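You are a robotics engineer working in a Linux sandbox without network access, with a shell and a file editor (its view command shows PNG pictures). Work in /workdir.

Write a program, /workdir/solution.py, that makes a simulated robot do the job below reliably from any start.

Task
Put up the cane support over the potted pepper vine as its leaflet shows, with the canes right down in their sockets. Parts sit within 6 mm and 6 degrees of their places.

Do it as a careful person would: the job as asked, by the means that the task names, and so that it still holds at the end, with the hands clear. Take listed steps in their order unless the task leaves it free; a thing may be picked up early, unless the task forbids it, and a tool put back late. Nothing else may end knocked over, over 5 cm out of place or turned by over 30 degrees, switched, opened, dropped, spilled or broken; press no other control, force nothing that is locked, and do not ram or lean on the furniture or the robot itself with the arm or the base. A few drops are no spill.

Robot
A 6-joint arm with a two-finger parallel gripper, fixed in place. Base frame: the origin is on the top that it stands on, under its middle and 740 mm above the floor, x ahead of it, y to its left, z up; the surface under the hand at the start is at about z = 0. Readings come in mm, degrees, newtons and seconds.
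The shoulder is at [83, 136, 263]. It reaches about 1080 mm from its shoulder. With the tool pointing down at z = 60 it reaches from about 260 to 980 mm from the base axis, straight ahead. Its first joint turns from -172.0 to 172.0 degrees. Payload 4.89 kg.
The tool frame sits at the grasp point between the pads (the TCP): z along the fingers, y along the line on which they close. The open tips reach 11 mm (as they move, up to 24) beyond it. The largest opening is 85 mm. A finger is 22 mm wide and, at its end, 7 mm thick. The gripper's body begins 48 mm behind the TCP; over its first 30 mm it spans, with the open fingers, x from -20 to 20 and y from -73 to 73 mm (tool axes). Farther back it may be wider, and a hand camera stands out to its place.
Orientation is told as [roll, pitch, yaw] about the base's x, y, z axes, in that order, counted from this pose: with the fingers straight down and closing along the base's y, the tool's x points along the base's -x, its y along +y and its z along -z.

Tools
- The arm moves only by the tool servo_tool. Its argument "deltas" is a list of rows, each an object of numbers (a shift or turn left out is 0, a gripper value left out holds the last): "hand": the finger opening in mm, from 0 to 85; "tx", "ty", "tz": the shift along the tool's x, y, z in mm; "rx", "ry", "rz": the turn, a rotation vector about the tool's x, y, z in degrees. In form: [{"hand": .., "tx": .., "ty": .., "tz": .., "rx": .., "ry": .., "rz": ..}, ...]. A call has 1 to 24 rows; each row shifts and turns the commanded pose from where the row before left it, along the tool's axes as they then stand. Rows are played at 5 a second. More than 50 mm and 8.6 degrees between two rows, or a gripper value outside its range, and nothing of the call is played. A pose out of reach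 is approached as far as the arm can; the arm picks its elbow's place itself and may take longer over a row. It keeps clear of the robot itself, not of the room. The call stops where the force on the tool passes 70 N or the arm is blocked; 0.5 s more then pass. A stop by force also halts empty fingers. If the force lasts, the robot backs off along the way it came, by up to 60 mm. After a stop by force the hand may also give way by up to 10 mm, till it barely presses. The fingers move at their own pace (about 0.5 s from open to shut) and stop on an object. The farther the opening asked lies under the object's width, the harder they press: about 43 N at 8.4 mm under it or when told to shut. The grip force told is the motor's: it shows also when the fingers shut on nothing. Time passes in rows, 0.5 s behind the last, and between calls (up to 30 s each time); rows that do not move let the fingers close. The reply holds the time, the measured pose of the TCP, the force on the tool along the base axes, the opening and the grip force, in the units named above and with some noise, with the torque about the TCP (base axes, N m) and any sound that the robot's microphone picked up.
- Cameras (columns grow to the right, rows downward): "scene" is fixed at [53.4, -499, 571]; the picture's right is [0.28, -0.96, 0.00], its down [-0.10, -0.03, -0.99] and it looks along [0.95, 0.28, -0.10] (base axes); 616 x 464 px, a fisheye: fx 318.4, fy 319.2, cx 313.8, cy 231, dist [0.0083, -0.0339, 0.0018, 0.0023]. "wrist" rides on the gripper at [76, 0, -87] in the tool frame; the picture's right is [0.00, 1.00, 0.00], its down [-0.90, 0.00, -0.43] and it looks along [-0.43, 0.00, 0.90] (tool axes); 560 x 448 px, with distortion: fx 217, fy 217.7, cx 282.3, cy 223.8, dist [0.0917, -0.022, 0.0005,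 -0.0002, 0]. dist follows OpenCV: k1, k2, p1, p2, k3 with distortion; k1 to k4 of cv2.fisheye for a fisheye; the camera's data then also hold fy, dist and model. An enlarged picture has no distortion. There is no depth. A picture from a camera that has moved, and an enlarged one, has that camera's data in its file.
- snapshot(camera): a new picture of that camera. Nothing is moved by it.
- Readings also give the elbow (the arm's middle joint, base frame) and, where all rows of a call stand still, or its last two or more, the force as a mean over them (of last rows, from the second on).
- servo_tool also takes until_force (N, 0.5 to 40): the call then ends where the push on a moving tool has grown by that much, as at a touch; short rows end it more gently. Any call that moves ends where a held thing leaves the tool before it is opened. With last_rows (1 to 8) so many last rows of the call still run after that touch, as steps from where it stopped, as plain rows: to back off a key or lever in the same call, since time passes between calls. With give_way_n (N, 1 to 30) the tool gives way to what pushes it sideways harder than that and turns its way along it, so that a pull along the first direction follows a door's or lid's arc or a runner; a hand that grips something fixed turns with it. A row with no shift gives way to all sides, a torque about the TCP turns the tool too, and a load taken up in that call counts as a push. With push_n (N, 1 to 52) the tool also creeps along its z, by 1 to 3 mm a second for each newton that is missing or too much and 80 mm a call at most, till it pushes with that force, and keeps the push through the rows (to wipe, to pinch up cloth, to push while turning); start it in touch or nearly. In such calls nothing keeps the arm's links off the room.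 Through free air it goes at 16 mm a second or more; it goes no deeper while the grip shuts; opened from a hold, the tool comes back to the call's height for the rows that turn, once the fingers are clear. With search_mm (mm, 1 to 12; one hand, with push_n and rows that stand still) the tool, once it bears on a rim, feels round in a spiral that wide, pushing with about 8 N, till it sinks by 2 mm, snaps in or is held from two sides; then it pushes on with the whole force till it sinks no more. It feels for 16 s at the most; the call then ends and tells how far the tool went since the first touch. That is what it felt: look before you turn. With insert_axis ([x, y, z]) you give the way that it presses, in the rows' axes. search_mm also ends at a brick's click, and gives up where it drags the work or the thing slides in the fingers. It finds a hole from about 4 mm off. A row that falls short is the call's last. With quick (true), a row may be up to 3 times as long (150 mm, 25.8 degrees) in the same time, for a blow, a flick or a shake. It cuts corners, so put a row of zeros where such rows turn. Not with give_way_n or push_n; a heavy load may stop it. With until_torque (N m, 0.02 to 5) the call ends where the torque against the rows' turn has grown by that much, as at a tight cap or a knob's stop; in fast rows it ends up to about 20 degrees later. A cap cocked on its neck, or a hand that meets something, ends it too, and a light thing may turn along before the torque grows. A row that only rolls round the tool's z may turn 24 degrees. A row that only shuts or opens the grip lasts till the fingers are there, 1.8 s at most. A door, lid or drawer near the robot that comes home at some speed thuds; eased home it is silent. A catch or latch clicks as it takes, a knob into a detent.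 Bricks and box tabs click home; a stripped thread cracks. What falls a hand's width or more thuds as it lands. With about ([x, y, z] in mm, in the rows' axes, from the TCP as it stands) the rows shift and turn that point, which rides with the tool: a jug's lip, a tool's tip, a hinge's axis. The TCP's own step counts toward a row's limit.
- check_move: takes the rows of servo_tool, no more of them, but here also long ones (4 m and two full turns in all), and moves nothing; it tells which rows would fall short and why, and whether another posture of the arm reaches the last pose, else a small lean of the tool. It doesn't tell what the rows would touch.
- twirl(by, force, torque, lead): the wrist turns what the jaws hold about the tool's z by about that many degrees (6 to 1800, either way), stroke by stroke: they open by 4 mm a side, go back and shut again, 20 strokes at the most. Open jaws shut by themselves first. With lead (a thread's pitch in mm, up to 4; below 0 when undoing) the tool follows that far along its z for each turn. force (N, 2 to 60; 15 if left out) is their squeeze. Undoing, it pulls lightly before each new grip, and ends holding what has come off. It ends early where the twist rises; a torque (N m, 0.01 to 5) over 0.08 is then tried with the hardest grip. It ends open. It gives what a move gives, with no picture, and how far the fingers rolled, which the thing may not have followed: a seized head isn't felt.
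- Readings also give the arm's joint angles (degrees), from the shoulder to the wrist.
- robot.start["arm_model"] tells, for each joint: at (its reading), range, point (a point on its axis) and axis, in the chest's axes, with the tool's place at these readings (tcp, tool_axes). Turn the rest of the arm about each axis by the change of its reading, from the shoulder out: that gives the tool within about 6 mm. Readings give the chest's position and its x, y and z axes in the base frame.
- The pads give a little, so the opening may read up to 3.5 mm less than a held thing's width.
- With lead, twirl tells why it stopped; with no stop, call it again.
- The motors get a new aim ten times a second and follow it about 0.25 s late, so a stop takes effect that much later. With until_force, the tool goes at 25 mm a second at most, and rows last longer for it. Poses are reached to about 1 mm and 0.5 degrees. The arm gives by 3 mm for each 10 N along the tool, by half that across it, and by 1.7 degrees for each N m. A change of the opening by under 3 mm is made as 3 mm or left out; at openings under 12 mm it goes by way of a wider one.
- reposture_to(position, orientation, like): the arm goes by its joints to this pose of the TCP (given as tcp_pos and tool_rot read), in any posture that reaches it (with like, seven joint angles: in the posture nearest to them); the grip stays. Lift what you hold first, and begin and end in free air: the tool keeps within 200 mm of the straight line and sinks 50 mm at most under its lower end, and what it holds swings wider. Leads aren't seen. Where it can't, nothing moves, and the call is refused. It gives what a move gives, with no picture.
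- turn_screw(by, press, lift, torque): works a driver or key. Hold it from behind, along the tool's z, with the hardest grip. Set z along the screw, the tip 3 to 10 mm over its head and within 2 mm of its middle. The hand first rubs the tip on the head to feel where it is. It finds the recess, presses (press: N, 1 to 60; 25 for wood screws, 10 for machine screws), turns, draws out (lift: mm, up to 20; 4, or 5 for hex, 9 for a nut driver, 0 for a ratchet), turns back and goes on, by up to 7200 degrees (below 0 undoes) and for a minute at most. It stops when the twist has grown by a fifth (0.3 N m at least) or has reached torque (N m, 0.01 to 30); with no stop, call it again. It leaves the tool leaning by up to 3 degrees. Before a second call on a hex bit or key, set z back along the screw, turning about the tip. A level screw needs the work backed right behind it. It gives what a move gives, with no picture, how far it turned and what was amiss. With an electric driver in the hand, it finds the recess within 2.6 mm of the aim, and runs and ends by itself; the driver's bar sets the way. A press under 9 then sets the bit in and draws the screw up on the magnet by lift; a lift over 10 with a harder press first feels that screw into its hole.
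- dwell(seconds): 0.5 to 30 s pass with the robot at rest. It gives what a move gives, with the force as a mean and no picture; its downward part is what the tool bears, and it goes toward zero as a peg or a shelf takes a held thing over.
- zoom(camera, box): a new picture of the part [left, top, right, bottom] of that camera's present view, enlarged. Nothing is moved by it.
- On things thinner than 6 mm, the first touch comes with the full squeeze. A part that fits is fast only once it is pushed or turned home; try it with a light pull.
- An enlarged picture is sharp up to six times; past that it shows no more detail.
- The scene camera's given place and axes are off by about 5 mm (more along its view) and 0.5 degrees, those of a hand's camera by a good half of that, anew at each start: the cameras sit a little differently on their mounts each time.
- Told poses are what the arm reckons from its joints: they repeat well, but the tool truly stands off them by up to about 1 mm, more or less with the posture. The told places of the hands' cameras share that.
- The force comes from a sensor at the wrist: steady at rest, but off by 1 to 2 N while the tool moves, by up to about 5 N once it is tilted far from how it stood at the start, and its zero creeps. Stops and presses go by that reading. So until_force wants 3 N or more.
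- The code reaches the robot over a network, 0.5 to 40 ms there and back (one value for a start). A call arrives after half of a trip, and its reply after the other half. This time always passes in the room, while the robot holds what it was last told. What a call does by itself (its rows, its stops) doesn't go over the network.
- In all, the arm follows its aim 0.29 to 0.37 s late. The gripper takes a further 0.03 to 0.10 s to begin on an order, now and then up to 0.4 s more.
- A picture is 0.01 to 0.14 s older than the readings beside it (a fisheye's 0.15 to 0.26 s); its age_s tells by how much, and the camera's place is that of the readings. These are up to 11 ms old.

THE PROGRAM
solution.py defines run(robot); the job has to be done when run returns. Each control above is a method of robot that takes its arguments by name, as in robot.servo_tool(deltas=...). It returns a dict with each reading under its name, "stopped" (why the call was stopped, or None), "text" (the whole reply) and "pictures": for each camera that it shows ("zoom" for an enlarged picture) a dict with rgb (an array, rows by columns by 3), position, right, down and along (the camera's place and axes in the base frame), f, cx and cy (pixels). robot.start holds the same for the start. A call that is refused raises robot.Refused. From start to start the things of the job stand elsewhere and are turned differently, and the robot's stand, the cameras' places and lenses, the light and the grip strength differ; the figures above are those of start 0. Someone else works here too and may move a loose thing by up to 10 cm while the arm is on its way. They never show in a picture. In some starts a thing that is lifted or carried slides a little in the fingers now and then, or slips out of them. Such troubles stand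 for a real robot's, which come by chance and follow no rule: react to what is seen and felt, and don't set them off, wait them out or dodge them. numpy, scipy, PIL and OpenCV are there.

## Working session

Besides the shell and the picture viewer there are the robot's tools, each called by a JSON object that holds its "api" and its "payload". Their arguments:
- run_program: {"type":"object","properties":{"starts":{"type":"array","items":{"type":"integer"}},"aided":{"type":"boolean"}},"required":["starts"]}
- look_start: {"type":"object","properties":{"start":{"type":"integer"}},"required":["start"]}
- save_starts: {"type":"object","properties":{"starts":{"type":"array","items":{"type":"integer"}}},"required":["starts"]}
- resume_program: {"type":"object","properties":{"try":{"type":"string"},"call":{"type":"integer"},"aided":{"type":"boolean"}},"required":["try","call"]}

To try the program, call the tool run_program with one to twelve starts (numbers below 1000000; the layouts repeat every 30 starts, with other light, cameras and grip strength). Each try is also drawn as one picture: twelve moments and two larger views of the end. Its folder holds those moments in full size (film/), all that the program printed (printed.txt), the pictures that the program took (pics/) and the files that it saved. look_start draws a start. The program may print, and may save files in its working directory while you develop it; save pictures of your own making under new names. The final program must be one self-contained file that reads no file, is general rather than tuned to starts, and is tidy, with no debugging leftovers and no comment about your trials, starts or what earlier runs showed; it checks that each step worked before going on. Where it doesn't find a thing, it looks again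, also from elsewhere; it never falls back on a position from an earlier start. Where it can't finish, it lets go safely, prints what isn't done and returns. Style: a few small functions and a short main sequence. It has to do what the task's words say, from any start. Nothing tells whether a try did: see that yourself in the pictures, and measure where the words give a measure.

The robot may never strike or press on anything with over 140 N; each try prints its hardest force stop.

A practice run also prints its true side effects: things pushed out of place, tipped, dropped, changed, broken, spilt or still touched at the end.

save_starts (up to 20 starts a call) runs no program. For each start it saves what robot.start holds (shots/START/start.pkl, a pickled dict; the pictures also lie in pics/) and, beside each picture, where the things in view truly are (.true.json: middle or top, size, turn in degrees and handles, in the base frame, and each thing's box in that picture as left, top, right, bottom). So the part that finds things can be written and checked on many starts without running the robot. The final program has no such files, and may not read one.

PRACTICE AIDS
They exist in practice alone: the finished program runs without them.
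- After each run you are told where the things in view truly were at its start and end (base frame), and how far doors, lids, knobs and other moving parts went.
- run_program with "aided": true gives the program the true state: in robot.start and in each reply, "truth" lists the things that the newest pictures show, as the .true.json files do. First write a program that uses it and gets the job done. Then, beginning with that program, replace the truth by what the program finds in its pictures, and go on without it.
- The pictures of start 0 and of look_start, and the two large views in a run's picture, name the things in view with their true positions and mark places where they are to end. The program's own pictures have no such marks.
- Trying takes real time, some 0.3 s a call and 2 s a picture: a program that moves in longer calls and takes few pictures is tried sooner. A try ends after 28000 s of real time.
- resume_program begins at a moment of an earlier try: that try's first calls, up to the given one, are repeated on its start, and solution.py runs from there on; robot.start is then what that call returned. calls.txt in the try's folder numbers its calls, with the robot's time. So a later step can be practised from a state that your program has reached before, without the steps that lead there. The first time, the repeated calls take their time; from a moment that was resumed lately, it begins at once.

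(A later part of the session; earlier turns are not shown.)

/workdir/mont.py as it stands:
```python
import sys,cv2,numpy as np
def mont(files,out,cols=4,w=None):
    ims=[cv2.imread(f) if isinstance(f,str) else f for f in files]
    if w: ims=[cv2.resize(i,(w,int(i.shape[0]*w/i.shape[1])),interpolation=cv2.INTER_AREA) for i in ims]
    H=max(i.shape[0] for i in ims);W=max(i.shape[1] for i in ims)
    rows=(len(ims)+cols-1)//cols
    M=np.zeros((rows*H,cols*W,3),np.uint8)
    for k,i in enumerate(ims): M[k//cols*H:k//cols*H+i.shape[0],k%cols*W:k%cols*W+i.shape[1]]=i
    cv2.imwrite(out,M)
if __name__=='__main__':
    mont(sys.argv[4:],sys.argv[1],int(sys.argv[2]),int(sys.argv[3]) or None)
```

```bash
cd /workdir; cat > tr.py <<'E'
import json,pickle,glob,os
for s in sorted(int(x) for x in os.listdir('shots')):
    d=pickle.load(open(f'shots/{s}/start.pkl','rb'))
    T={}
    for c in('scene','wrist'):
        for t in json.load(open(f'shots/{s}/pics/000_{c}.true.json'))['things']:
            T[(t['name'],tuple(t['centre']))]=t
    print(s,'tcp',d['tcp_pos'],d['tool_rot'],'chest',d['chest position'],'J',d['joint angles'],'cam',d['pictures']['scene']['position'])
    print('    ',' | '.join(f"{t['name'].split()[0][:3]+t['name'].split()[-1]} {[int(x) for x in t['centre']]} {[int(x) for x in t['size']]} {int(t['yaw'])}" for t in T.values()))
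E
python3 tr.py
```

```text
0 tcp [490.6, 64.2, 326.3] [0.0, 0.0, 0.0] chest [-0.2, 0.1, 263.0] J [-9.5, -8.2, 0.0, 115.3, 107.1, 90.0, -9.4] cam [  53.4 -499.   571. ]
     peppot [468, -354, 84] [184, 181, 167] -180 | bamcane [741, -224, 120] [9, 9, 230] -171 | bamcane [751, -288, 120] [9, 9, 230] -171 | bamcane [762, -352, 120] [9, 9, 230] -171 | larhoop [288, -385, 16] [102, 102, 7] -151 | smahoop [643, -416, 16] [76, 76, 7] 174 | clacap [572, -207, 17] [59, 58, 33] -38
1 tcp [449.0, -178.4, 331.3] [0.0, 0.0, -0.1] chest [-0.0, 0.1, 263.0] J [-42.8, -9.5, 0.0, 115.6, 106.2, 90.0, -42.8] cam [ 398.2 -499.   728.5]
     peppot [329, -287, 84] [184, 181, 167] -179 | bamcane [609, -123, 120] [9, 9, 230] 178 | bamcane [606, -188, 120] [9, 9, 230] 178 | bamcane [604, -253, 120] [9, 9, 230] 178 | larhoop [148, -274, 16] [102, 102, 7] -151 | smahoop [354, -478, 16] [76, 76, 7] 151 | clacap [378, -74, 17] [59, 58, 33] -138 | canholder [607, -188, 23] [60, 190, 45] 178
2 tcp [432.8, -105.3, 281.8] [0.0, 0.0, 0.0] chest [-0.1, 0.0, 263.0] J [-36.0, -13.3, 0.0, 126.2, 113.0, 90.0, -36.0] cam [ 219.9 -499.9  727.8]
     peppot [419, -311, 84] [184, 181, 167] 174 | bamcane [631, -119, 120] [9, 9, 230] -132 | bamcane [679, -163, 120] [9, 9, 230] -132 | bamcane [727, -207, 120] [9, 9, 230] -132 | larhoop [215, -312, 16] [102, 102, 7] 165 | smahoop [496, -478, 16] [76, 76, 7] -155 | clacap [514, -129, 17] [59, 58, 33] 73 | canholder [679, -163, 23] [60, 190, 45] -132 | larrest [215, -312, 6] [53, 116, 12] 165
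3 tcp [472.3, -392.7, 352.7] [0.0, 0.0, 0.0] chest [0.1, -0.0, 263.0] J [-57.2, 9.7, 0.0, 93.2, 102.8, 90.0, -57.2] cam [402.6 648.5 729.5]
     peppot [417, -353, 84] [184, 181, 167] -178 | bamcane [716, -322, 120] [9, 9, 230] -174 | bamcane [723, -387, 120] [9, 9, 230] -174 | bamcane [730, -452, 120] [9, 9, 230] -174 | larhoop [220, -395, 16] [102, 102, 7] -176 | smahoop [574, -462, 16] [76, 76, 7] 168 | clacap [611, -262, 17] [59, 58, 33] 6 | smarest [574, -462, 6] [41, 90, 12] 168 | canholder [724, -387, 23] [60, 190, 45] -174 | larrest [220, -395, 6] [53, 116, 12] -176
4 tcp [326.5, -366.9, 311.9] [0.0, 0.0, 0.0] chest [-0.1, -0.2, 263.0] J [-71.2, -4.8, 0.0, 114.6, 109.7, 90.0, -71.2] cam [222.9 499.2 729.5]
     peppot [464, -341, 84] [184, 181, 167] -178 | bamcane [759, -245, 120] [9, 9, 230] 173 | bamcane [751, -310, 120] [9, 9, 230] 173 | bamcane [743, -374, 120] [9, 9, 230] 173 | larhoop [282, -319, 16] [102, 102, 7] -177 | smahoop [579, -515, 16] [76, 76, 7] -157 | clacap [570, -118, 17] [59, 58, 33] 168 | larrest [282, -319, 6] [53, 116, 12] -177 | pepleaflet [230, -572, 133] [420, 193, 265] -180 | smarest [579, -515, 6] [41, 90, 12] -157
5 tcp [384.2, -228.4, 326.8] [0.0, 0.0, 0.1] chest [-0.2, 0.0, 263.0] J [-54.9, -14.2, 0.0, 119.9, 105.7, 90.0, -55.0] cam [  51.8 -501.3  728.7]
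     peppot [461, -251, 84] [184, 181, 167] 177 | bamcane [728, -228, 120] [9, 9, 230] -155 | bamcane [755, -287, 120] [9, 9, 230] -155 | bamcane [783, -346, 120] [9, 9, 230] -155 | larhoop [264, -286, 16] [102, 102, 7] 178 | smahoop [615, -377, 16] [76, 76, 7] -179 | clacap [626, -175, 17] [59, 58, 33] -150 | larrest [264, -286, 6] [53, 116, 12] 178 | pepleaflet [219, -526, 133] [420, 193, 265] 177 | smarest [615, -377, 6] [41, 90, 12] -179
6 tcp [472.5, -167.2, 383.5] [0.0, 0.1, -0.1] chest [0.0, 0.0, 263.2] J [-39.6, -8.5, 0.0, 107.0, 98.4, 90.0, -39.5] cam [ 401.6 -496.9  570.7]
     peppot [507, -165, 84] [184, 181, 167] -49 | bamcane [246, 21, 120] [9, 9, 230] -63 | bamcane [304, 50, 120] [9, 9, 230] -63 | bamcane [362, 79, 120] [9, 9, 230] -63 | larhoop [628, -357, 16] [102, 102, 7] -77 | smahoop [598, 20, 16] [76, 76, 7] -76 | clacap [300, -241, 17] [59, 58, 33] 162 | smarest [598, 20, 6] [41, 90, 12] -76
7 tcp [485.2, 292.0, 348.5] [0.1, -0.1, -0.3] chest [0.0, 0.0, 263.0] J [19.4, 2.5, 0.0, 101.9, 104.4, 90.0, 19.8] cam [ 399.  -648.2  728.5]
     peppot [591, -101, 84] [184, 181, 167] -49 | bamcane [322, -35, 120] [9, 9, 230] -30 | bamcane [354, 21, 120] [9, 9, 230] -30 | bamcane [387, 77, 120] [9, 9, 230] -30 | larhoop [688, -298, 16] [102, 102, 7] -43 | smahoop [544, 80, 16] [76, 76, 7] -63 | clacap [432, -185, 17] [59, 58, 33] -55 | smarest [544, 80, 6] [41, 90, 12] -63 | canholder [354, 21, 23] [60, 190, 45] -30
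8 tcp [460.0, -411.3, 338.0] [-0.1, 0.0, 0.0] chest [0.1, 0.0, 262.9] J [-59.3, 10.7, 0.0, 94.2, 105.0, 90.0, -59.3] cam [  51.7 -497.6  569.4]
     peppot [371, -359, 84] [184, 181, 167] -174 | bamcane [670, -383, 120] [9, 9, 230] 173 | bamcane [662, -448, 120] [9, 9, 230] 173 | bamcane [654, -512, 120] [9, 9, 230] 173 | larhoop [154, -296, 16] [102, 102, 7] 173 | smahoop [550, -486, 16] [76, 76, 7] -165 | clacap [392, -198, 17] [59, 58, 33] 29 | smarest [550, -486, 6] [41, 90, 12] -165 | canholder [663, -448, 23] [60, 190, 45] 173
9 tcp [107.6, -454.3, 378.9] [-0.1, 0.0, 0.0] chest [0.0, 0.1, 262.9] J [-101.1, -6.8, 0.0, 106.2, 99.5, 90.0, -101.1] cam [ 221.7 -651.   728.5]
     peppot [310, -483, 84] [184, 181, 167] -100 | bamcane [363, -193, 120] [9, 9, 230] -86 | bamcane [427, -188, 120] [9, 9, 230] -86 | bamcane [492, -184, 120] [9, 9, 230] -86 | larhoop [340, -688, 16] [102, 102, 7] -86 | smahoop [351, -301, 16] [76, 76, 7] -108 | clacap [561, -439, 17] [59, 58, 33] 52
10 tcp [183.3, -424.3, 351.5] [0.1, 0.0, 0.0] chest [-0.1, 0.1, 262.9] J [-91.5, -8.1, 0.0, 111.4, 103.2, 90.0, -91.5] cam [ 400.1 -496.8  729.7]
     peppot [466, -284, 84] [184, 181, 167] 180 | bamcane [759, -203, 120] [9, 9, 230] -171 | bamcane [769, -267, 120] [9, 9, 230] -171 | bamcane [779, -331, 120] [9, 9, 230] -171 | larhoop [285, -222, 16] [102, 102, 7] -146 | smahoop [586, -444, 16] [76, 76, 7] 158 | clacap [542, -118, 17] [59, 58, 33] -86 | pepleaflet [176, -524, 133] [420, 193, 265] -178 | larrest [285, -222, 6] [53, 116, 12] -146
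11 tcp [22.2, -601.3, 375.7] [0.0, 0.0, -0.1] chest [-0.2, -0.0, 263.1] J [-106.4, 13.6, 0.0, 85.0, 98.6, 90.0, -106.3] cam [ 222.5 -499.6  728.9]
     peppot [360, -474, 84] [184, 181, 167] -89 | bamcane [159, -263, 120] [9, 9, 230] -99 | bamcane [223, -274, 120] [9, 9, 230] -99 | bamcane [287, -284, 120] [9, 9, 230] -99 | larhoop [268, -698, 16] [102, 102, 7] -123 | smahoop [425, -326, 16] [76, 76, 7] -92 | clacap [190, -567, 17] [59, 58, 33] -84
12 tcp [204.6, -457.7, 280.3] [0.1, 0.0, 0.1] chest [0.1, 0.0, 263.1] J [-88.7, 0.8, 0.0, 114.2, 114.8, 90.0, -88.8] cam [ 401.4 -500.3  568.1]
     peppot [475, -335, 84] [184, 181, 167] 176 | bamcane [749, -316, 120] [9, 9, 230] -159 | bamcane [772, -376, 120] [9, 9, 230] -159 | bamcane [795, -437, 120] [9, 9, 230] -159 | larhoop [265, -282, 16] [102, 102, 7] -172 | smahoop [622, -513, 16] [76, 76, 7] -174 | clacap [559, -127, 17] [59, 58, 33] -97 | pepleaflet [189, -577, 133] [420, 193, 265] 178 | larrest [265, -282, 6] [53, 116, 12] -172
13 tcp [454.6, -87.1, 377.4] [0.1, 0.0, 0.0] chest [0.1, 0.0, 262.9] J [-31.9, -14.5, 0.0, 112.6, 98.1, 89.9, -31.8] cam [403.1 498.6 570.5]
     peppot [462, -271, 84] [184, 181, 167] -175 | bamcane [746, -320, 120] [9, 9, 230] 173 | bamcane [738, -384, 120] [9, 9, 230] 173 | bamcane [731, -449, 120] [9, 9, 230] 173 | larhoop [248, -248, 16] [102, 102, 7] -172 | smahoop [630, -348, 16] [76, 76, 7] 170 | clacap [551, -511, 17] [59, 58, 33] 177
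14 tcp [339.1, -279.7, 329.2] [0.0, -0.1, -0.1] chest [-0.0, 0.1, 262.9] J [-64.9, -14.6, 0.0, 119.8, 105.3, 89.9, -64.9] cam [ 219.1 -499.3  728.1]
     peppot [372, -347, 84] [184, 181, 167] -178 | bamcane [646, -183, 120] [9, 9, 230] -167 | bamcane [661, -246, 120] [9, 9, 230] -167 | bamcane [676, -309, 120] [9, 9, 230] -167 | larhoop [175, -331, 16] [102, 102, 7] 168 | smahoop [529, -430, 16] [76, 76, 7] 174 | clacap [315, -161, 17] [59, 58, 33] 7 | larrest [175, -331, 6] [53, 116, 12] 168 | smarest [529, -430, 6] [41, 90, 12] 174 | canholder [662, -246, 23] [60, 190, 45] -167
15 tcp [571.6, -136.0, 324.7] [-0.1, -0.1, -0.1] chest [-0.1, 0.0, 262.8] J [-29.5, 5.2, 0.0, 102.6, 107.9, 90.0, -29.4] cam [222.9 499.1 729.4]
     peppot [470, -285, 84] [184, 181, 167] 180 | bamcane [794, -130, 120] [9, 9, 230] 168 | bamcane [781, -194, 120] [9, 9, 230] 168 | bamcane [767, -258, 120] [9, 9, 230] 168 | larhoop [257, -293, 16] [102, 102, 7] 146 | smahoop [656, -329, 16] [76, 76, 7] -148 | clacap [512, -68, 17] [59, 58, 33] 87 | canholder [781, -194, 23] [60, 190, 45] 168 | smarest [656, -329, 6] [41, 90, 12] -148
16 tcp [246.8, -374.2, 339.9] [0.0, 0.0, 0.0] chest [-0.0, -0.0, 263.1] J [-82.2, -11.3, 0.0, 115.8, 104.5, 90.0, -82.2] cam [402.7 498.3 729.8]
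     peppot [412, -308, 84] [184, 181, 167] 178 | bamcane [680, -150, 120] [9, 9, 230] -162 | bamcane [700, -211, 120] [9, 9, 230] -162 | bamcane [719, -273, 120] [9, 9, 230] -162 | larhoop [224, -393, 16] [102, 102, 7] 166 | smahoop [603, -420, 16] [76, 76, 7] 169 | clacap [403, -462, 17] [59, 58, 33] 8 | larrest [224, -393, 6] [53, 116, 12] 166 | pepleaflet [112, -586, 133] [420, 193, 265] -179
17 tcp [385.1, -214.4, 333.9] [0.0, -0.1, -0.1] chest [-0.0, 0.0, 263.0] J [-53.6, -15.7, 0.0, 119.9, 104.2, 89.9, -53.5] cam [  52.1 -499.4  568.6]
     peppot [473, -300, 84] [184, 181, 167] -178 | bamcane [690, -157, 120] [9, 9, 230] -179 | bamcane [691, -222, 120] [9, 9, 230] -179 | bamcane [691, -287, 120] [9, 9, 230] -179 | larhoop [271, -250, 16] [102, 102, 7] 175 | smahoop [568, -456, 16] [76, 76, 7] -173 | clacap [544, -117, 17] [59, 58, 33] 128 | larrest [271, -250, 6] [53, 116, 12] 175 | canholder [691, -222, 23] [60, 190, 45] -179 | pepleaflet [181, -524, 133] [420, 193, 265] 180 | smarest [568, -456, 6] [41, 90, 12] -173
18 tcp [93.1, -550.8, 337.3] [0.0, 0.0, 0.0] chest [0.1, -0.0, 262.9] J [-100.6, 7.8, 0.0, 97.7, 105.5, 90.0, -100.6] cam [ 220.4 -497.8  728.6]
     peppot [420, -360, 84] [184, 181, 167] -177 | bamcane [683, -382, 120] [9, 9, 230] -129 | bamcane [734, -422, 120] [9, 9, 230] -129 | bamcane [785, -463, 120] [9, 9, 230] -129 | larhoop [210, -312, 16] [102, 102, 7] -173 | smahoop [583, -409, 16] [76, 76, 7] -172 | clacap [481, -198, 17] [59, 58, 33] 93 | pepleaflet [90, -573, 133] [420, 193, 265] -179 | larrest [210, -312, 6] [53, 116, 12] -173
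19 tcp [225.9, -440.1, 374.2] [0.0, 0.0, 0.0] chest [-0.0, -0.1, 262.9] J [-85.9, -4.7, 0.0, 105.1, 100.4, 90.0, -85.9] cam [ 398.4 -499.   728.4]
     peppot [301, -479, 84] [184, 181, 167] -85 | bamcane [319, -145, 120] [9, 9, 230] -101 | bamcane [383, -157, 120] [9, 9, 230] -101 | bamcane [446, -169, 120] [9, 9, 230] -101 | larhoop [313, -699, 16] [102, 102, 7] -97 | smahoop [478, -393, 16] [76, 76, 7] -119 | clacap [149, -448, 17] [59, 58, 33] 5 | smarest [478, -393, 6] [41, 90, 12] -119
20 tcp [346.6, -526.0, 327.5] [0.0, 0.0, 0.0] chest [-0.1, -0.1, 262.8] J [-74.4, 14.4, 0.0, 91.1, 105.5, 90.0, -74.3] cam [ 399.8 -497.2  729.2]
     peppot [372, -321, 84] [184, 181, 167] -172 | bamcane [698, -220, 120] [9, 9, 230] -179 | bamcane [699, -285, 120] [9, 9, 230] -179 | bamcane [701, -350, 120] [9, 9, 230] -179 | larhoop [167, -369, 16] [102, 102, 7] 175 | smahoop [585, -344, 16] [76, 76, 7] 178 | clacap [521, -147, 17] [59, 58, 33] 32 | pepleaflet [88, -569, 133] [420, 193, 265] -180 | larrest [167, -369, 6] [53, 116, 12] 175 | smarest [585, -344, 6] [41, 90, 12] 178
21 tcp [23.6, -516.5, 386.6] [0.0, 0.0, 0.0] chest [0.0, 0.0, 263.0] J [-109.0, 1.7, 0.0, 97.0, 98.7, 90.0, -109.0] cam [ 398.8 -648.1  728.7]
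     peppot [324, -482, 84] [184, 181, 167] -93 | bamcane [322, -162, 120] [9, 9, 230] -91 | bamcane [387, -163, 120] [9, 9, 230] -91 | bamcane [452, -165, 120] [9, 9, 230] -91 | larhoop [306, -667, 16] [102, 102, 7] -93 | smahoop [543, -443, 16] [76, 76, 7] -113 | clacap [156, -362, 17] [59, 58, 33] 162
22 tcp [464.3, -214.5, 351.7] [0.1, 0.0, -0.2] chest [0.0, 0.1, 262.8] J [-45.0, -5.9, 0.0, 109.4, 103.5, 89.9, -44.8] cam [222.9 499.  729.8]
     peppot [368, -337, 84] [184, 181, 167] -175 | bamcane [583, -144, 120] [9, 9, 230] -128 | bamcane [635, -184, 120] [9, 9, 230] -128 | bamcane [686, -224, 120] [9, 9, 230] -128 | larhoop [184, -396, 16] [102, 102, 7] 175 | smahoop [577, -413, 16] [76, 76, 7] -157 | clacap [688, -338, 17] [59, 58, 33] 104 | canholder [635, -184, 23] [60, 190, 45] -128 | smarest [577, -413, 6] [41, 90, 12] -157
23 tcp [365.5, -500.1, 378.4] [0.0, 0.0, 0.0] chest [-0.1, 0.1, 263.0] J [-71.8, 11.3, 0.0, 87.4, 98.7, 90.0, -71.8] cam [402.1 498.1 569.1]
     peppot [373, -192, 84] [184, 181, 167] -177 | bamcane [664, -205, 120] [9, 9, 230] -145 | bamcane [702, -258, 120] [9, 9, 230] -145 | bamcane [739, -311, 120] [9, 9, 230] -145 | larhoop [200, -252, 16] [102, 102, 7] -178 | smahoop [540, -380, 16] [76, 76, 7] 178 | clacap [542, -62, 17] [59, 58, 33] 97 | pepleaflet [126, -475, 133] [420, 193, 265] 179 | smarest [540, -380, 6] [41, 90, 12] 178
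24 tcp [514.7, -374.9, 354.5] [0.0, 0.0, 0.0] chest [-0.1, -0.0, 262.9] J [-52.6, 12.3, 0.0, 89.7, 101.9, 90.0, -52.7] cam [ 401.  -647.2  569.5]
     peppot [337, -482, 84] [184, 181, 167] -100 | bamcane [289, -224, 120] [9, 9, 230] -90 | bamcane [354, -224, 120] [9, 9, 230] -90 | bamcane [419, -224, 120] [9, 9, 230] -90 | larhoop [354, -690, 16] [102, 102, 7] -117 | smahoop [387, -310, 16] [76, 76, 7] -90 | clacap [504, -423, 17] [59, 58, 33] 16 | smarest [387, -310, 6] [41, 90, 12] -90 | canholder [354, -223, 23] [60, 190, 45] -90
25 tcp [302.5, -561.0, 350.4] [0.0, 0.0, 0.0] chest [-0.1, -0.3, 262.9] J [-79.3, 15.4, 0.0, 86.4, 101.8, 90.0, -79.3] cam [ 401.6 -501.7  728.8]
     peppot [416, -361, 84] [184, 181, 167] 180 | bamcane [690, -315, 120] [9, 9, 230] 173 | bamcane [682, -379, 120] [9, 9, 230] 173 | bamcane [674, -444, 120] [9, 9, 230] 173 | larhoop [228, -289, 16] [102, 102, 7] -156 | smahoop [575, -477, 16] [76, 76, 7] -178 | clacap [470, -524, 17] [59, 58, 33] -142 | pepleaflet [163, -585, 133] [420, 193, 265] -179 | larrest [228, -289, 6] [53, 116, 12] -156 | smarest [575, -477, 6] [41, 90, 12] -178
26 tcp [620.0, 21.5, 311.2] [0.0, -0.1, -0.1] chest [-0.1, 0.2, 263.0] J [-11.6, 9.9, 0.0, 99.2, 109.2, 90.0, -11.5] cam [  52.9 -498.   571.1]
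     peppot [416, -361, 84] [184, 181, 167] 178 | bamcane [677, -318, 120] [9, 9, 230] -150 | bamcane [710, -374, 120] [9, 9, 230] -150 | bamcane [742, -430, 120] [9, 9, 230] -150 | larhoop [235, -269, 16] [102, 102, 7] 164 | smahoop [460, -545, 16] [76, 76, 7] 156 | clacap [610, -212, 17] [59, 58, 33] 159
27 tcp [417.8, -230.7, 299.9] [-0.1, 0.0, 0.0] chest [-0.0, -0.1, 262.9] J [-51.1, -8.3, 0.0, 119.5, 111.3, 90.0, -51.1] cam [222.7 648.  572.4]
     peppot [475, -241, 84] [184, 181, 167] 176 | bamcane [755, -171, 120] [9, 9, 230] -174 | bamcane [762, -235, 120] [9, 9, 230] -174 | bamcane [768, -300, 120] [9, 9, 230] -174 | larhoop [276, -270, 16] [102, 102, 7] -173 | smahoop [639, -304, 16] [76, 76, 7] -167 | clacap [630, -83, 17] [59, 58, 33] -21 | larrest [276, -270, 6] [53, 116, 12] -173 | smarest [639, -304, 6] [41, 90, 12] -167 | pepleaflet [200, -487, 133] [420, 193, 265] 180 | canholder [762, -235, 23] [60, 190, 45] -174
28 tcp [576.2, -33.5, 322.8] [0.0, 0.0, 0.0] chest [-0.1, 0.2, 262.8] J [-18.7, 3.7, 0.0, 104.5, 108.2, 90.0, -18.7] cam [  53.3 -498.7  571. ]
     peppot [420, -352, 84] [184, 181, 167] -169 | bamcane [706, -163, 120] [9, 9, 230] 166 | bamcane [690, -226, 120] [9, 9, 230] 166 | bamcane [674, -289, 120] [9, 9, 230] 166 | larhoop [228, -281, 16] [102, 102, 7] -173 | smahoop [601, -431, 16] [76, 76, 7] -180 | clacap [698, -455, 17] [59, 58, 33] 40 | canholder [690, -226, 23] [60, 190, 45] 166
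29 tcp [547.0, -305.4, 311.6] [0.0, 0.0, 0.0] chest [-0.0, -0.0, 263.0] J [-45.6, 11.9, 0.0, 96.7, 108.6, 90.0, -45.6] cam [222.8 649.5 729.2]
     peppot [469, -266, 84] [184, 181, 167] 175 | bamcane [762, -188, 120] [9, 9, 230] -150 | bamcane [795, -244, 120] [9, 9, 230] -150 | bamcane [827, -300, 120] [9, 9, 230] -150 | larhoop [266, -316, 16] [102, 102, 7] -149 | smahoop [554, -440, 16] [76, 76, 7] 178 | clacap [585, -55, 17] [59, 58, 33] 48 | smarest [554, -440, 6] [41, 90, 12] 178 | canholder [795, -244, 23] [60, 190, 45] -150 | larrest [266, -316, 6] [53, 116, 12] -149 | pepleaflet [228, -530, 133] [420, 193, 265] -177
30 tcp [438.7, -321.2, 364.5] [0.0, -0.1, -0.1] chest [-0.1, 0.2, 262.8] J [-56.0, -0.8, 0.0, 102.7, 102.0, 89.9, -55.9] cam [  52.4 -502.   569.7]
     peppot [468, -354, 84] [184, 181, 167] -180 | bamcane [741, -224, 120] [9, 9, 230] -171 | bamcane [751, -288, 120] [9, 9, 230] -171 | bamcane [762, -352, 120] [9, 9, 230] -171 | larhoop [288, -385, 16] [102, 102, 7] -151 | smahoop [643, -416, 16] [76, 76, 7] 174 | clacap [572, -207, 17] [59, 58, 33] -38 | larrest [288, -385, 6] [53, 116, 12] -151 | smarest [643, -416, 6] [41, 90, 12] 174 | pepleaflet [214, -583, 133] [420, 193, 265] 180
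31 tcp [567.1, -234.6, 371.7] [0.1, 0.0, -0.1] chest [-0.1, -0.1, 263.0] J [-38.7, 7.7, 0.0, 92.7, 100.3, 89.9, -38.6] cam [ 221.4 -499.   728.3]
     peppot [329, -287, 84] [184, 181, 167] -179 | bamcane [609, -123, 120] [9, 9, 230] 178 | bamcane [606, -188, 120] [9, 9, 230] 178 | bamcane [604, -253, 120] [9, 9, 230] 178 | larhoop [148, -274, 16] [102, 102, 7] -151 | smahoop [354, -478, 16] [76, 76, 7] 151 | clacap [378, -74, 17] [59, 58, 33] -138 | canholder [607, -188, 23] [60, 190, 45] 178
32 tcp [397.7, -242.2, 329.7] [0.0, 0.0, 0.1] chest [0.0, -0.1, 262.9] J [-54.5, -11.3, 0.0, 117.3, 106.0, 90.0, -54.5] cam [398.  497.9 729.3]
     peppot [419, -311, 84] [184, 181, 167] 174 | bamcane [631, -119, 120] [9, 9, 230] -132 | bamcane [679, -163, 120] [9, 9, 230] -132 | bamcane [727, -207, 120] [9, 9, 230] -132 | larhoop [215, -312, 16] [102, 102, 7] 165 | smahoop [496, -478, 16] [76, 76, 7] -155 | clacap [514, -129, 17] [59, 58, 33] 73 | larrest [215, -312, 6] [53, 116, 12] 165 | smarest [496, -478, 6] [41, 90, 12] -155 | canholder [679, -163, 23] [60, 190, 45] -132 | pepleaflet [153, -528, 133] [420, 193, 265] 179
36 tcp [479.9, -59.7, 295.8] [0.0, 0.0, 0.1] chest [-0.1, -0.1, 262.9] J [-26.5, -8.4, 0.0, 120.2, 111.8, 90.0, -26.6] cam [ 402.6 -498.2  569.9]
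     peppot [507, -165, 84] [184, 181, 167] -49 | bamcane [246, 21, 120] [9, 9, 230] -63 | bamcane [304, 50, 120] [9, 9, 230] -63 | bamcane [362, 79, 120] [9, 9, 230] -63 | larhoop [628, -357, 16] [102, 102, 7] -77 | smahoop [598, 20, 16] [76, 76, 7] -76 | clacap [300, -241, 17] [59, 58, 33] 162 | smarest [598, 20, 6] [41, 90, 12] -76 | canholder [304, 50, 23] [60, 190, 45] -63 | larrest [628, -357, 6] [53, 116, 12] -77
37 tcp [595.6, 175.2, 336.2] [0.0, 0.0, 0.0] chest [0.0, -0.0, 262.9] J [4.4, 9.4, 0.0, 96.0, 105.4, 90.0, 4.3] cam [218.7 496.3 569.5]
     peppot [591, -101, 84] [184, 181, 167] -49 | bamcane [322, -35, 120] [9, 9, 230] -30 | bamcane [354, 21, 120] [9, 9, 230] -30 | bamcane [387, 77, 120] [9, 9, 230] -30 | larhoop [688, -298, 16] [102, 102, 7] -43 | smahoop [544, 81, 16] [76, 76, 7] -63 | clacap [432, -185, 17] [59, 58, 33] -55 | smarest [544, 81, 6] [41, 90, 12] -63 | canholder [354, 21, 23] [60, 190, 45] -30
39 tcp [0.4, -470.6, 366.0] [0.0, 0.0, 0.1] chest [0.1, 0.0, 262.9] J [-113.6, -3.9, 0.0, 105.6, 101.7, 90.0, -113.7] cam [ 221.4 -647.4  729.4]
     peppot [310, -483, 84] [184, 181, 167] -100 | bamcane [363, -193, 120] [9, 9, 230] -86 | bamcane [427, -188, 120] [9, 9, 230] -86 | bamcane [492, -184, 120] [9, 9, 230] -86 | larhoop [340, -688, 16] [102, 102, 7] -86 | smahoop [351, -301, 16] [76, 76, 7] -108 | clacap [561, -439, 17] [59, 58, 33] 52
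60 tcp [135.5, -475.8, 369.0] [0.0, 0.0, 0.0] chest [0.1, -0.2, 263.0] J [-97.1, -2.9, 0.0, 104.2, 101.3, 90.0, -97.1] cam [401.9 648.3 568.9]
     peppot [468, -354, 84] [184, 181, 167] -180 | bamcane [741, -224, 120] [9, 9, 230] -171 | bamcane [751, -288, 120] [9, 9, 230] -171 | bamcane [762, -352, 120] [9, 9, 230] -171 | larhoop [288, -385, 16] [102, 102, 7] -151 | smahoop [643, -416, 16] [76, 76, 7] 174 | clacap [572, -207, 17] [59, 58, 33] -38 | pepleaflet [214, -583, 133] [420, 193, 265] 180 | larrest [288, -385, 6] [53, 116, 12] -151
61 tcp [224.8, -573.5, 342.6] [-0.1, 0.0, 0.0] chest [0.0, -0.1, 263.0] J [-87.0, 13.6, 0.0, 89.9, 103.6, 90.0, -86.9] cam [ 399.1 -497.4  729.2]
     peppot [329, -287, 84] [184, 181, 167] -179 | bamcane [609, -123, 120] [9, 9, 230] 178 | bamcane [607, -188, 120] [9, 9, 230] 178 | bamcane [604, -253, 120] [9, 9, 230] 178 | larhoop [148, -274, 16] [102, 102, 7] -151 | smahoop [354, -478, 16] [76, 76, 7] 151 | clacap [378, -74, 17] [59, 58, 33] -138 | pepleaflet [50, -530, 133] [420, 193, 265] 177 | smarest [354, -478, 6] [41, 90, 12] 151
66 tcp [441.5, -72.6, 337.7] [0.0, 0.0, 0.0] chest [-0.1, -0.1, 263.0] J [-30.9, -15.9, 0.0, 119.5, 103.6, 90.0, -31.0] cam [ 400.7 -496.7  730.3]
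     peppot [507, -165, 84] [184, 181, 167] -49 | bamcane [246, 21, 120] [9, 9, 230] -63 | bamcane [304, 50, 120] [9, 9, 230] -63 | bamcane [362, 80, 120] [9, 9, 230] -63 | larhoop [628, -357, 16] [102, 102, 7] -77 | smahoop [598, 20, 16] [76, 76, 7] -76 | clacap [300, -241, 17] [59, 58, 33] 162 | canholder [304, 50, 23] [60, 190, 45] -63 | smarest [598, 20, 6] [41, 90, 12] -76
67 tcp [515.8, 58.0, 382.2] [0.0, -0.1, 0.1] chest [0.1, 0.1, 262.9] J [-9.7, -6.5, 0.0, 105.5, 99.0, 90.0, -9.8] cam [ 400.9 -498.   728.6]
     peppot [591, -101, 84] [184, 181, 167] -49 | bamcane [322, -35, 120] [9, 9, 230] -30 | bamcane [354, 21, 120] [9, 9, 230] -30 | bamcane [387, 77, 120] [9, 9, 230] -30 | larhoop [688, -298, 16] [102, 102, 7] -43 | smahoop [544, 81, 16] [76, 76, 7] -63 | clacap [432, -185, 17] [59, 58, 33] -55 | smarest [544, 81, 6] [41, 90, 12] -63 | canholder [354, 21, 23] [60, 190, 45] -30
```

```bash
cd /workdir; cat > solution.py <<'E'
def run(robot):
    r=robot.zoom(camera='scene',box=[345,250,560,392])
    print(r['text'], {k:(v if k!='rgb' else v.shape) for k,v in r['pictures']['zoom'].items()})
    robot.zoom(camera='scene',box=[355,265,460,330])
    robot.zoom(camera='scene',box=[445,265,555,335])
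    robot.zoom(camera='scene',box=[350,320,460,390])
    robot.zoom(camera='scene',box=[440,320,545,390])
    r=robot.snapshot(camera='wrist')
    print(r.keys(), r['text'])
    r=robot.servo_tool(deltas=[{'tz':-10}])
    print(r.keys(), r['text'], r['pictures'].keys())
    r=robot.check_move(deltas=[{'tz':-10},{'tx':-900}])
    print(r.keys(), r['text'])
E
```

```text
(no output)
```

{"api": "run_program", "payload": {"starts": [11], "aided": true}}

```text
start 11: the program ran to its end; ended at 1 s after 8 calls; force stops 0; side effects: none; picture: runs/004_start11/film.png
truly, at the start (base frame, mm): pepper vine pot middle [360.0, -474.0, 84.0], turned -89.0 degrees; bamboo cane middle [159.0, -263.0, 120.0], turned -99.0 degrees; bamboo cane middle [223.0, -274.0, 120.0], turned -99.0 degrees; bamboo cane middle [287.0, -284.0, 120.0], turned -99.0 degrees; large rattan hoop middle [268.0, -698.0, 16.0], turned -123.0 degrees; small rattan hoop middle [425.0, -326.0, 16.0], turned -92.0 degrees; clay cane cap middle [190.0, -567.0, 17.0], turned -84.0 degrees
truly, at the end (base frame, mm): pepper vine pot middle [360.0, -474.0, 84.0], turned -89.0 degrees; bamboo cane middle [159.0, -263.0, 120.0], turned -99.0 degrees; bamboo cane middle [223.0, -274.0, 120.0], turned -99.0 degrees; bamboo cane middle [287.0, -284.0, 120.0], turned -99.0 degrees; large rattan hoop middle [268.0, -698.0, 16.0], turned -123.0 degrees; small rattan hoop middle [425.0, -326.0, 16.0], turned -92.0 degrees; clay cane cap middle [190.0, -567.0, 17.0], turned -84.0 degrees
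1.85 times; it has an f, cx and cy of its own {'position': array([ 222.5, -499.6,  728.9]), 'right': array([ 0.1469, -0.9891,  0.    ]), 'down': array([-0.6937, -0.103 , -0.7129]), 'along': array([ 0.7051,  0.1047, -0.7013]), 'f': 589.5, 'cx': -58.1, 'cy': 70.4, 'age_s': 0.213, 'rgb': (616, 616, 3)}
dict_keys(['stopped', 'text', 'taken', 'truth', 'pictures']) taken
dict_keys(['stopped', 'text', 't', 'tcp_pos', 'tool_rot', 'ft_force', 'wrist_torque', 'width', 'grip_force', 'joint angles', 'elbow', "joints allow a turn about the tool's z of", 'chest position', 'chest axes', 'truth', 'pictures']) t: 1.1
tcp_pos: [22.2, -601.1, 385.6]
tool_rot: [0.0, 0.0, -0.1]
ft_force: [-0.4, -0.6, -0.4]
wrist_torque: [0.11, -0.04, -0.01]
width: 85.1
grip_force: 0.2
joint angles: [-106.4, 13.4, 0.0, 83.8, 97.2, 90.1, -106.3]
elbow: [38.8, -96.1, 676.0]
joints allow a turn about the tool's z of: [280.0, -60.0]
chest position: [-0.2, -0.0, 263.1]
chest axes: [[1.0, 0.0, 0.0], [0.0, 1.0, 0.0], [0.0, 0.0, 1.0]] dict_keys([])
dict_keys(['stopped', 'text', 'would fall short', 'truth', 'pictures']) would fall short: row 2 (row 2: joint 3 at its end (1 is at the shoulder); short by 278.0 mm and 0.0 degrees; no clear posture reaches the last pose from here)
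```

```bash
cd /workdir; ls -R runs/004_start11; cat runs/004_start11/printed.txt | head -20; cat runs/004_start11/calls.txt; cd runs/004_start11/pics; python3 /workdir/mont.py /workdir/pics/m1.png 3 0 *zoom*.png
```

```text
runs/004_start11:
calls.txt
film
film.png
pics
printed.txt
solution.py

runs/004_start11/film:
00_0s.png
01_0s.png
02_0s.png
03_0s.png
04_0s.png
05_0s.png
06_1s.png
07_1s.png
08_1s.png
09_1s.png
10_1s.png
11_1s.png

runs/004_start11/pics:
000_scene.json
000_scene.png
000_wrist.json
000_wrist.png
001_zoom.json
001_zoom.png
002_zoom.json
002_zoom.png
003_zoom.json
003_zoom.png
004_zoom.json
004_zoom.png
005_zoom.json
005_zoom.png
006_wrist.json
006_wrist.png
1.85 times; it has an f, cx and cy of its own {'position': array([ 222.5, -499.6,  728.9]), 'right': array([ 0.1469, -0.9891,  0.    ]), 'down': array([-0.6937, -0.103 , -0.7129]), 'along': array([ 0.7051,  0.1047, -0.7013]), 'f': 589.5, 'cx': -58.1, 'cy': 70.4, 'age_s': 0.213, 'rgb': (616, 616, 3)}
dict_keys(['stopped', 'text', 'taken', 'truth', 'pictures']) taken
dict_keys(['stopped', 'text', 't', 'tcp_pos', 'tool_rot', 'ft_force', 'wrist_torque', 'width', 'grip_force', 'joint angles', 'elbow', "joints allow a turn about the tool's z of", 'chest position', 'chest axes', 'truth', 'pictures']) t: 1.1
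tcp_pos: [22.2, -601.1, 385.6]
tool_rot: [0.0, 0.0, -0.1]
ft_force: [-0.4, -0.6, -0.4]
wrist_torque: [0.11, -0.04, -0.01]
width: 85.1
grip_force: 0.2
joint angles: [-106.4, 13.4, 0.0, 83.8, 97.2, 90.1, -106.3]
elbow: [38.8, -96.1, 676.0]
joints allow a turn about the tool's z of: [280.0, -60.0]
chest position: [-0.2, -0.0, 263.1]
chest axes: [[1.0, 0.0, 0.0], [0.0, 1.0, 0.0], [0.0, 0.0, 1.0]] dict_keys([])
dict_keys(['stopped', 'text', 'would fall short', 'truth', 'pictures']) would fall short: row 2 (row 2: joint 3 at its end (1 is at the shoulder); short by 278.0 mm and 0.0 degrees; no clear posture reaches the last pose from here)
1 0.0 s zoom
2 0.1 s zoom
3 0.1 s zoom
4 0.1 s zoom
5 0.2 s zoom
6 0.2 s snapshot
7 1.1 s servo_tool
8 1.1 s check_move
```

View /workdir/pics/m1.png

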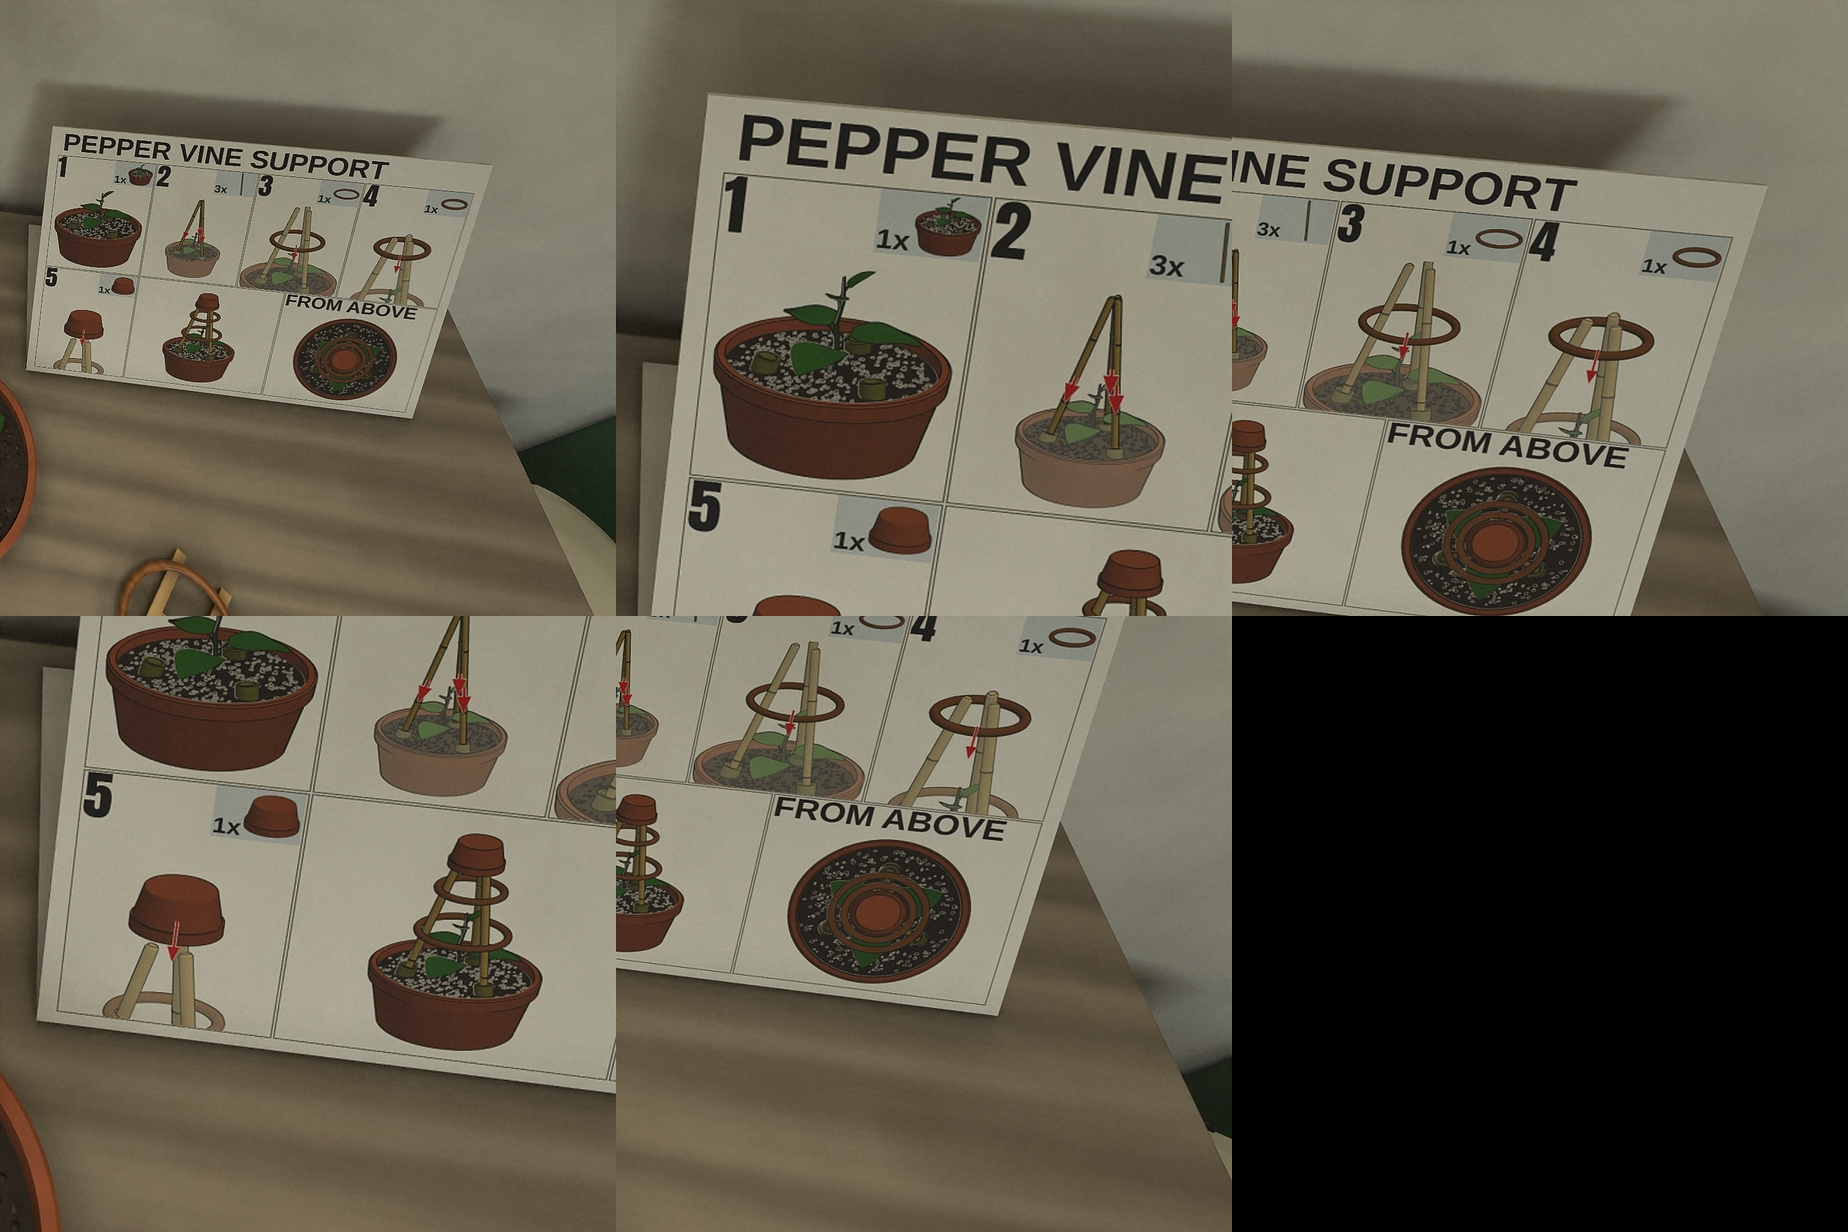

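View /workdir/runs/004_start11/film.png

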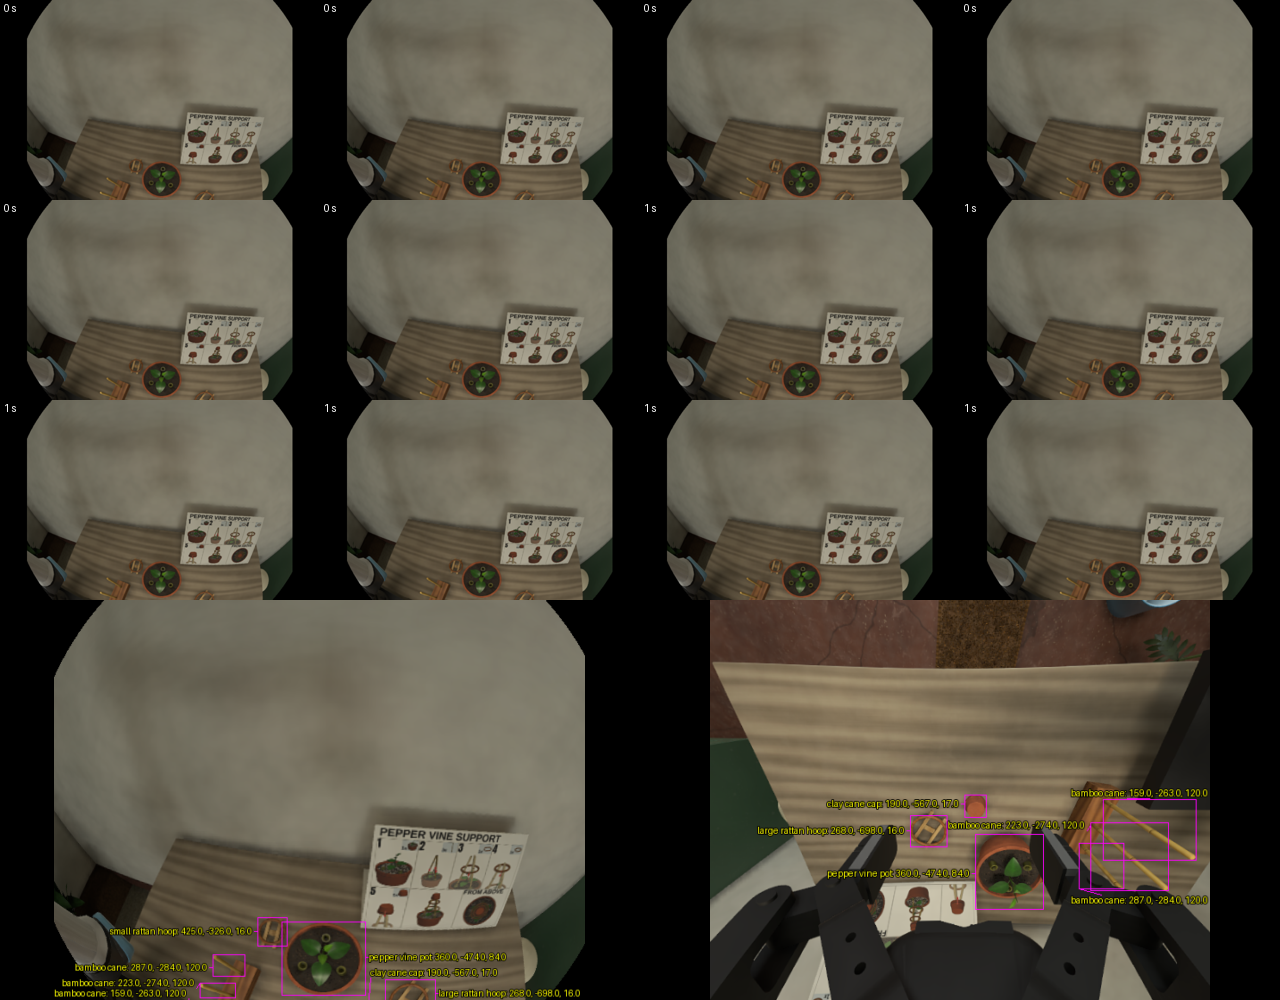

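```bash
cd /workdir; cat > lib0.py <<'E'
import pickle
import numpy as np, cv2
from scipy.spatial.transform import Rotation as Rot
R0=np.diag([-1.,1,-1])
def rot(roll=0,pitch=0,yaw=0): return Rot.from_euler('xyz',[roll,pitch,yaw],degrees=True).as_matrix()@R0
CAM=np.array([76.,0,-87]); CAM_ALONG=np.array([-0.4309,0,0.9024])
class Arm:
    def __init__(s,robot):
        s.r=robot; s.note(robot.start); s.shots=[]
    def note(s,rep):
        s.rep=rep; s.p=np.array(rep['tcp_pos'],float); s.R=rot(*rep['tool_rot']); return rep
    def rows(s,p,R,step=40,turn=8,p0=None,Ra=None):
        p0=s.p if p0 is None else p0; Ra=s.R if Ra is None else Ra
        rv=Rot.from_matrix(Ra.T@R).as_rotvec(degrees=True)
        n=int(max(1,np.ceil(np.linalg.norm(p-p0)/step),np.ceil(np.linalg.norm(rv)/turn)))
        out=[];Rk=Ra
        for k in range(n):
            d=Rk.T@(p-p0)/n
            out.append(dict(zip(('tx','ty','tz','rx','ry','rz'),map(float,[*d,*(rv/n)]))))
            Rk=Rk@Rot.from_rotvec(rv/n,degrees=True).as_matrix()
        return out
    def move(s,p,R=None,hand=None,step=40,turn=8,**kw):
        R=s.R if R is None else R
        rows=s.rows(np.array(p,float),R,step,turn)
        if hand is not None: rows[0]['hand']=hand
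        for i in range(0,len(rows),24):
            rep=s.note(s.r.servo_tool(deltas=rows[i:i+24],**kw))
            if rep['stopped']: print('STOP',rep['stopped']);break
        return rep
    def hand(s,w): return s.note(s.r.servo_tool(deltas=[{'hand':w}]))
    def shot(s,tag,box=None,cam='wrist'):
        r=s.r.zoom(camera=cam,box=[int(b) for b in box]) if box is not None else s.r.snapshot(camera=cam)
        pic=r['pictures']['zoom' if box is not None else cam]
        s.shots.append(dict(tag=tag,pic=pic,p=s.p,R=s.R,truth=r.get('truth')))
        return pic
    def save(s): pickle.dump(s.shots,open('shots.pkl','wb'))
def project(pic,P):
    d=np.asarray(P,float)-pic['position']
    x,y,z=d@pic['right'],d@pic['down'],d@pic['along']
    x,y=x/z,y/z
    if pic.get('model')=='radial':
        k=pic['dist'];r2=x*x+y*y;g=1+k[0]*r2+k[1]*r2*r2+k[4]*r2**3
        x,y=x*g+2*k[2]*x*y+k[3]*(r2+2*x*x),y*g+k[2]*(r2+2*y*y)+2*k[3]*x*y
    elif pic.get('model')=='fisheye':
        k=pic['dist'];r=np.hypot(x,y);t=np.arctan(r);g=t*(1+k[0]*t**2+k[1]*t**4+k[2]*t**6+k[3]*t**8)/r
        x,y=x*g,y*g
    return np.stack([pic['f']*x+pic['cx'],pic.get('fy',pic['f'])*y+pic['cy']],-1)
def thing(truth,name): return [t for t in truth if name in t['name']]
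E
cat lib0.py > solution.py; cat >> solution.py <<'E'
def run(robot):
    a=Arm(robot)
    T=robot.start['truth']; print(T)
    c=np.array(thing(T,'pot')[0]['centre']); c[2]=80
    def look(tag,target,R,dist,half):
        p=target-R@(CAM+CAM_ALONG*dist)
        a.move(p,R); print(tag,np.round(p,1),a.rep['tcp_pos'],a.rep['tool_rot'],a.rep['joint angles'],a.rep['ft_force'])
        pic=a.shot(tag+'_full')
        u,v=project(pic,target)
        a.shot(tag,[u-half,v-half,u+half,v+half])
    a.move([c[0],c[1],360],rot())
    for yaw in (0,60,100,0,-60,-120,-180):
        look(f'pot{yaw}',c,rot(0,0,yaw),230,100)
    a.move([c[0],c[1],360],rot(0,0,-90))
    a.move([c[0],c[1],360],rot(0,0,0))
    look('pottop',c,rot(0,25.5,0),250,100)
    look('potside',c,rot(0,-30,0),230,100)
    a.move([c[0],c[1],360],rot(0,0,0))
    for n in ('cap','small rattan','large rattan'):
        t=np.array(thing(T,n)[0]['centre'])
        a.move([t[0],t[1],300],rot())
        look(n,t,rot(0,0,0),230,60)
        a.move([t[0],t[1],300],rot())
    t=np.array(thing(T,'bamboo')[1]['centre'])
    a.move([t[0]-80,t[1],330],rot())
    look('canes',t,rot(0,-20,0),330,110)
    a.save()
E
```

```text
(no output)
```

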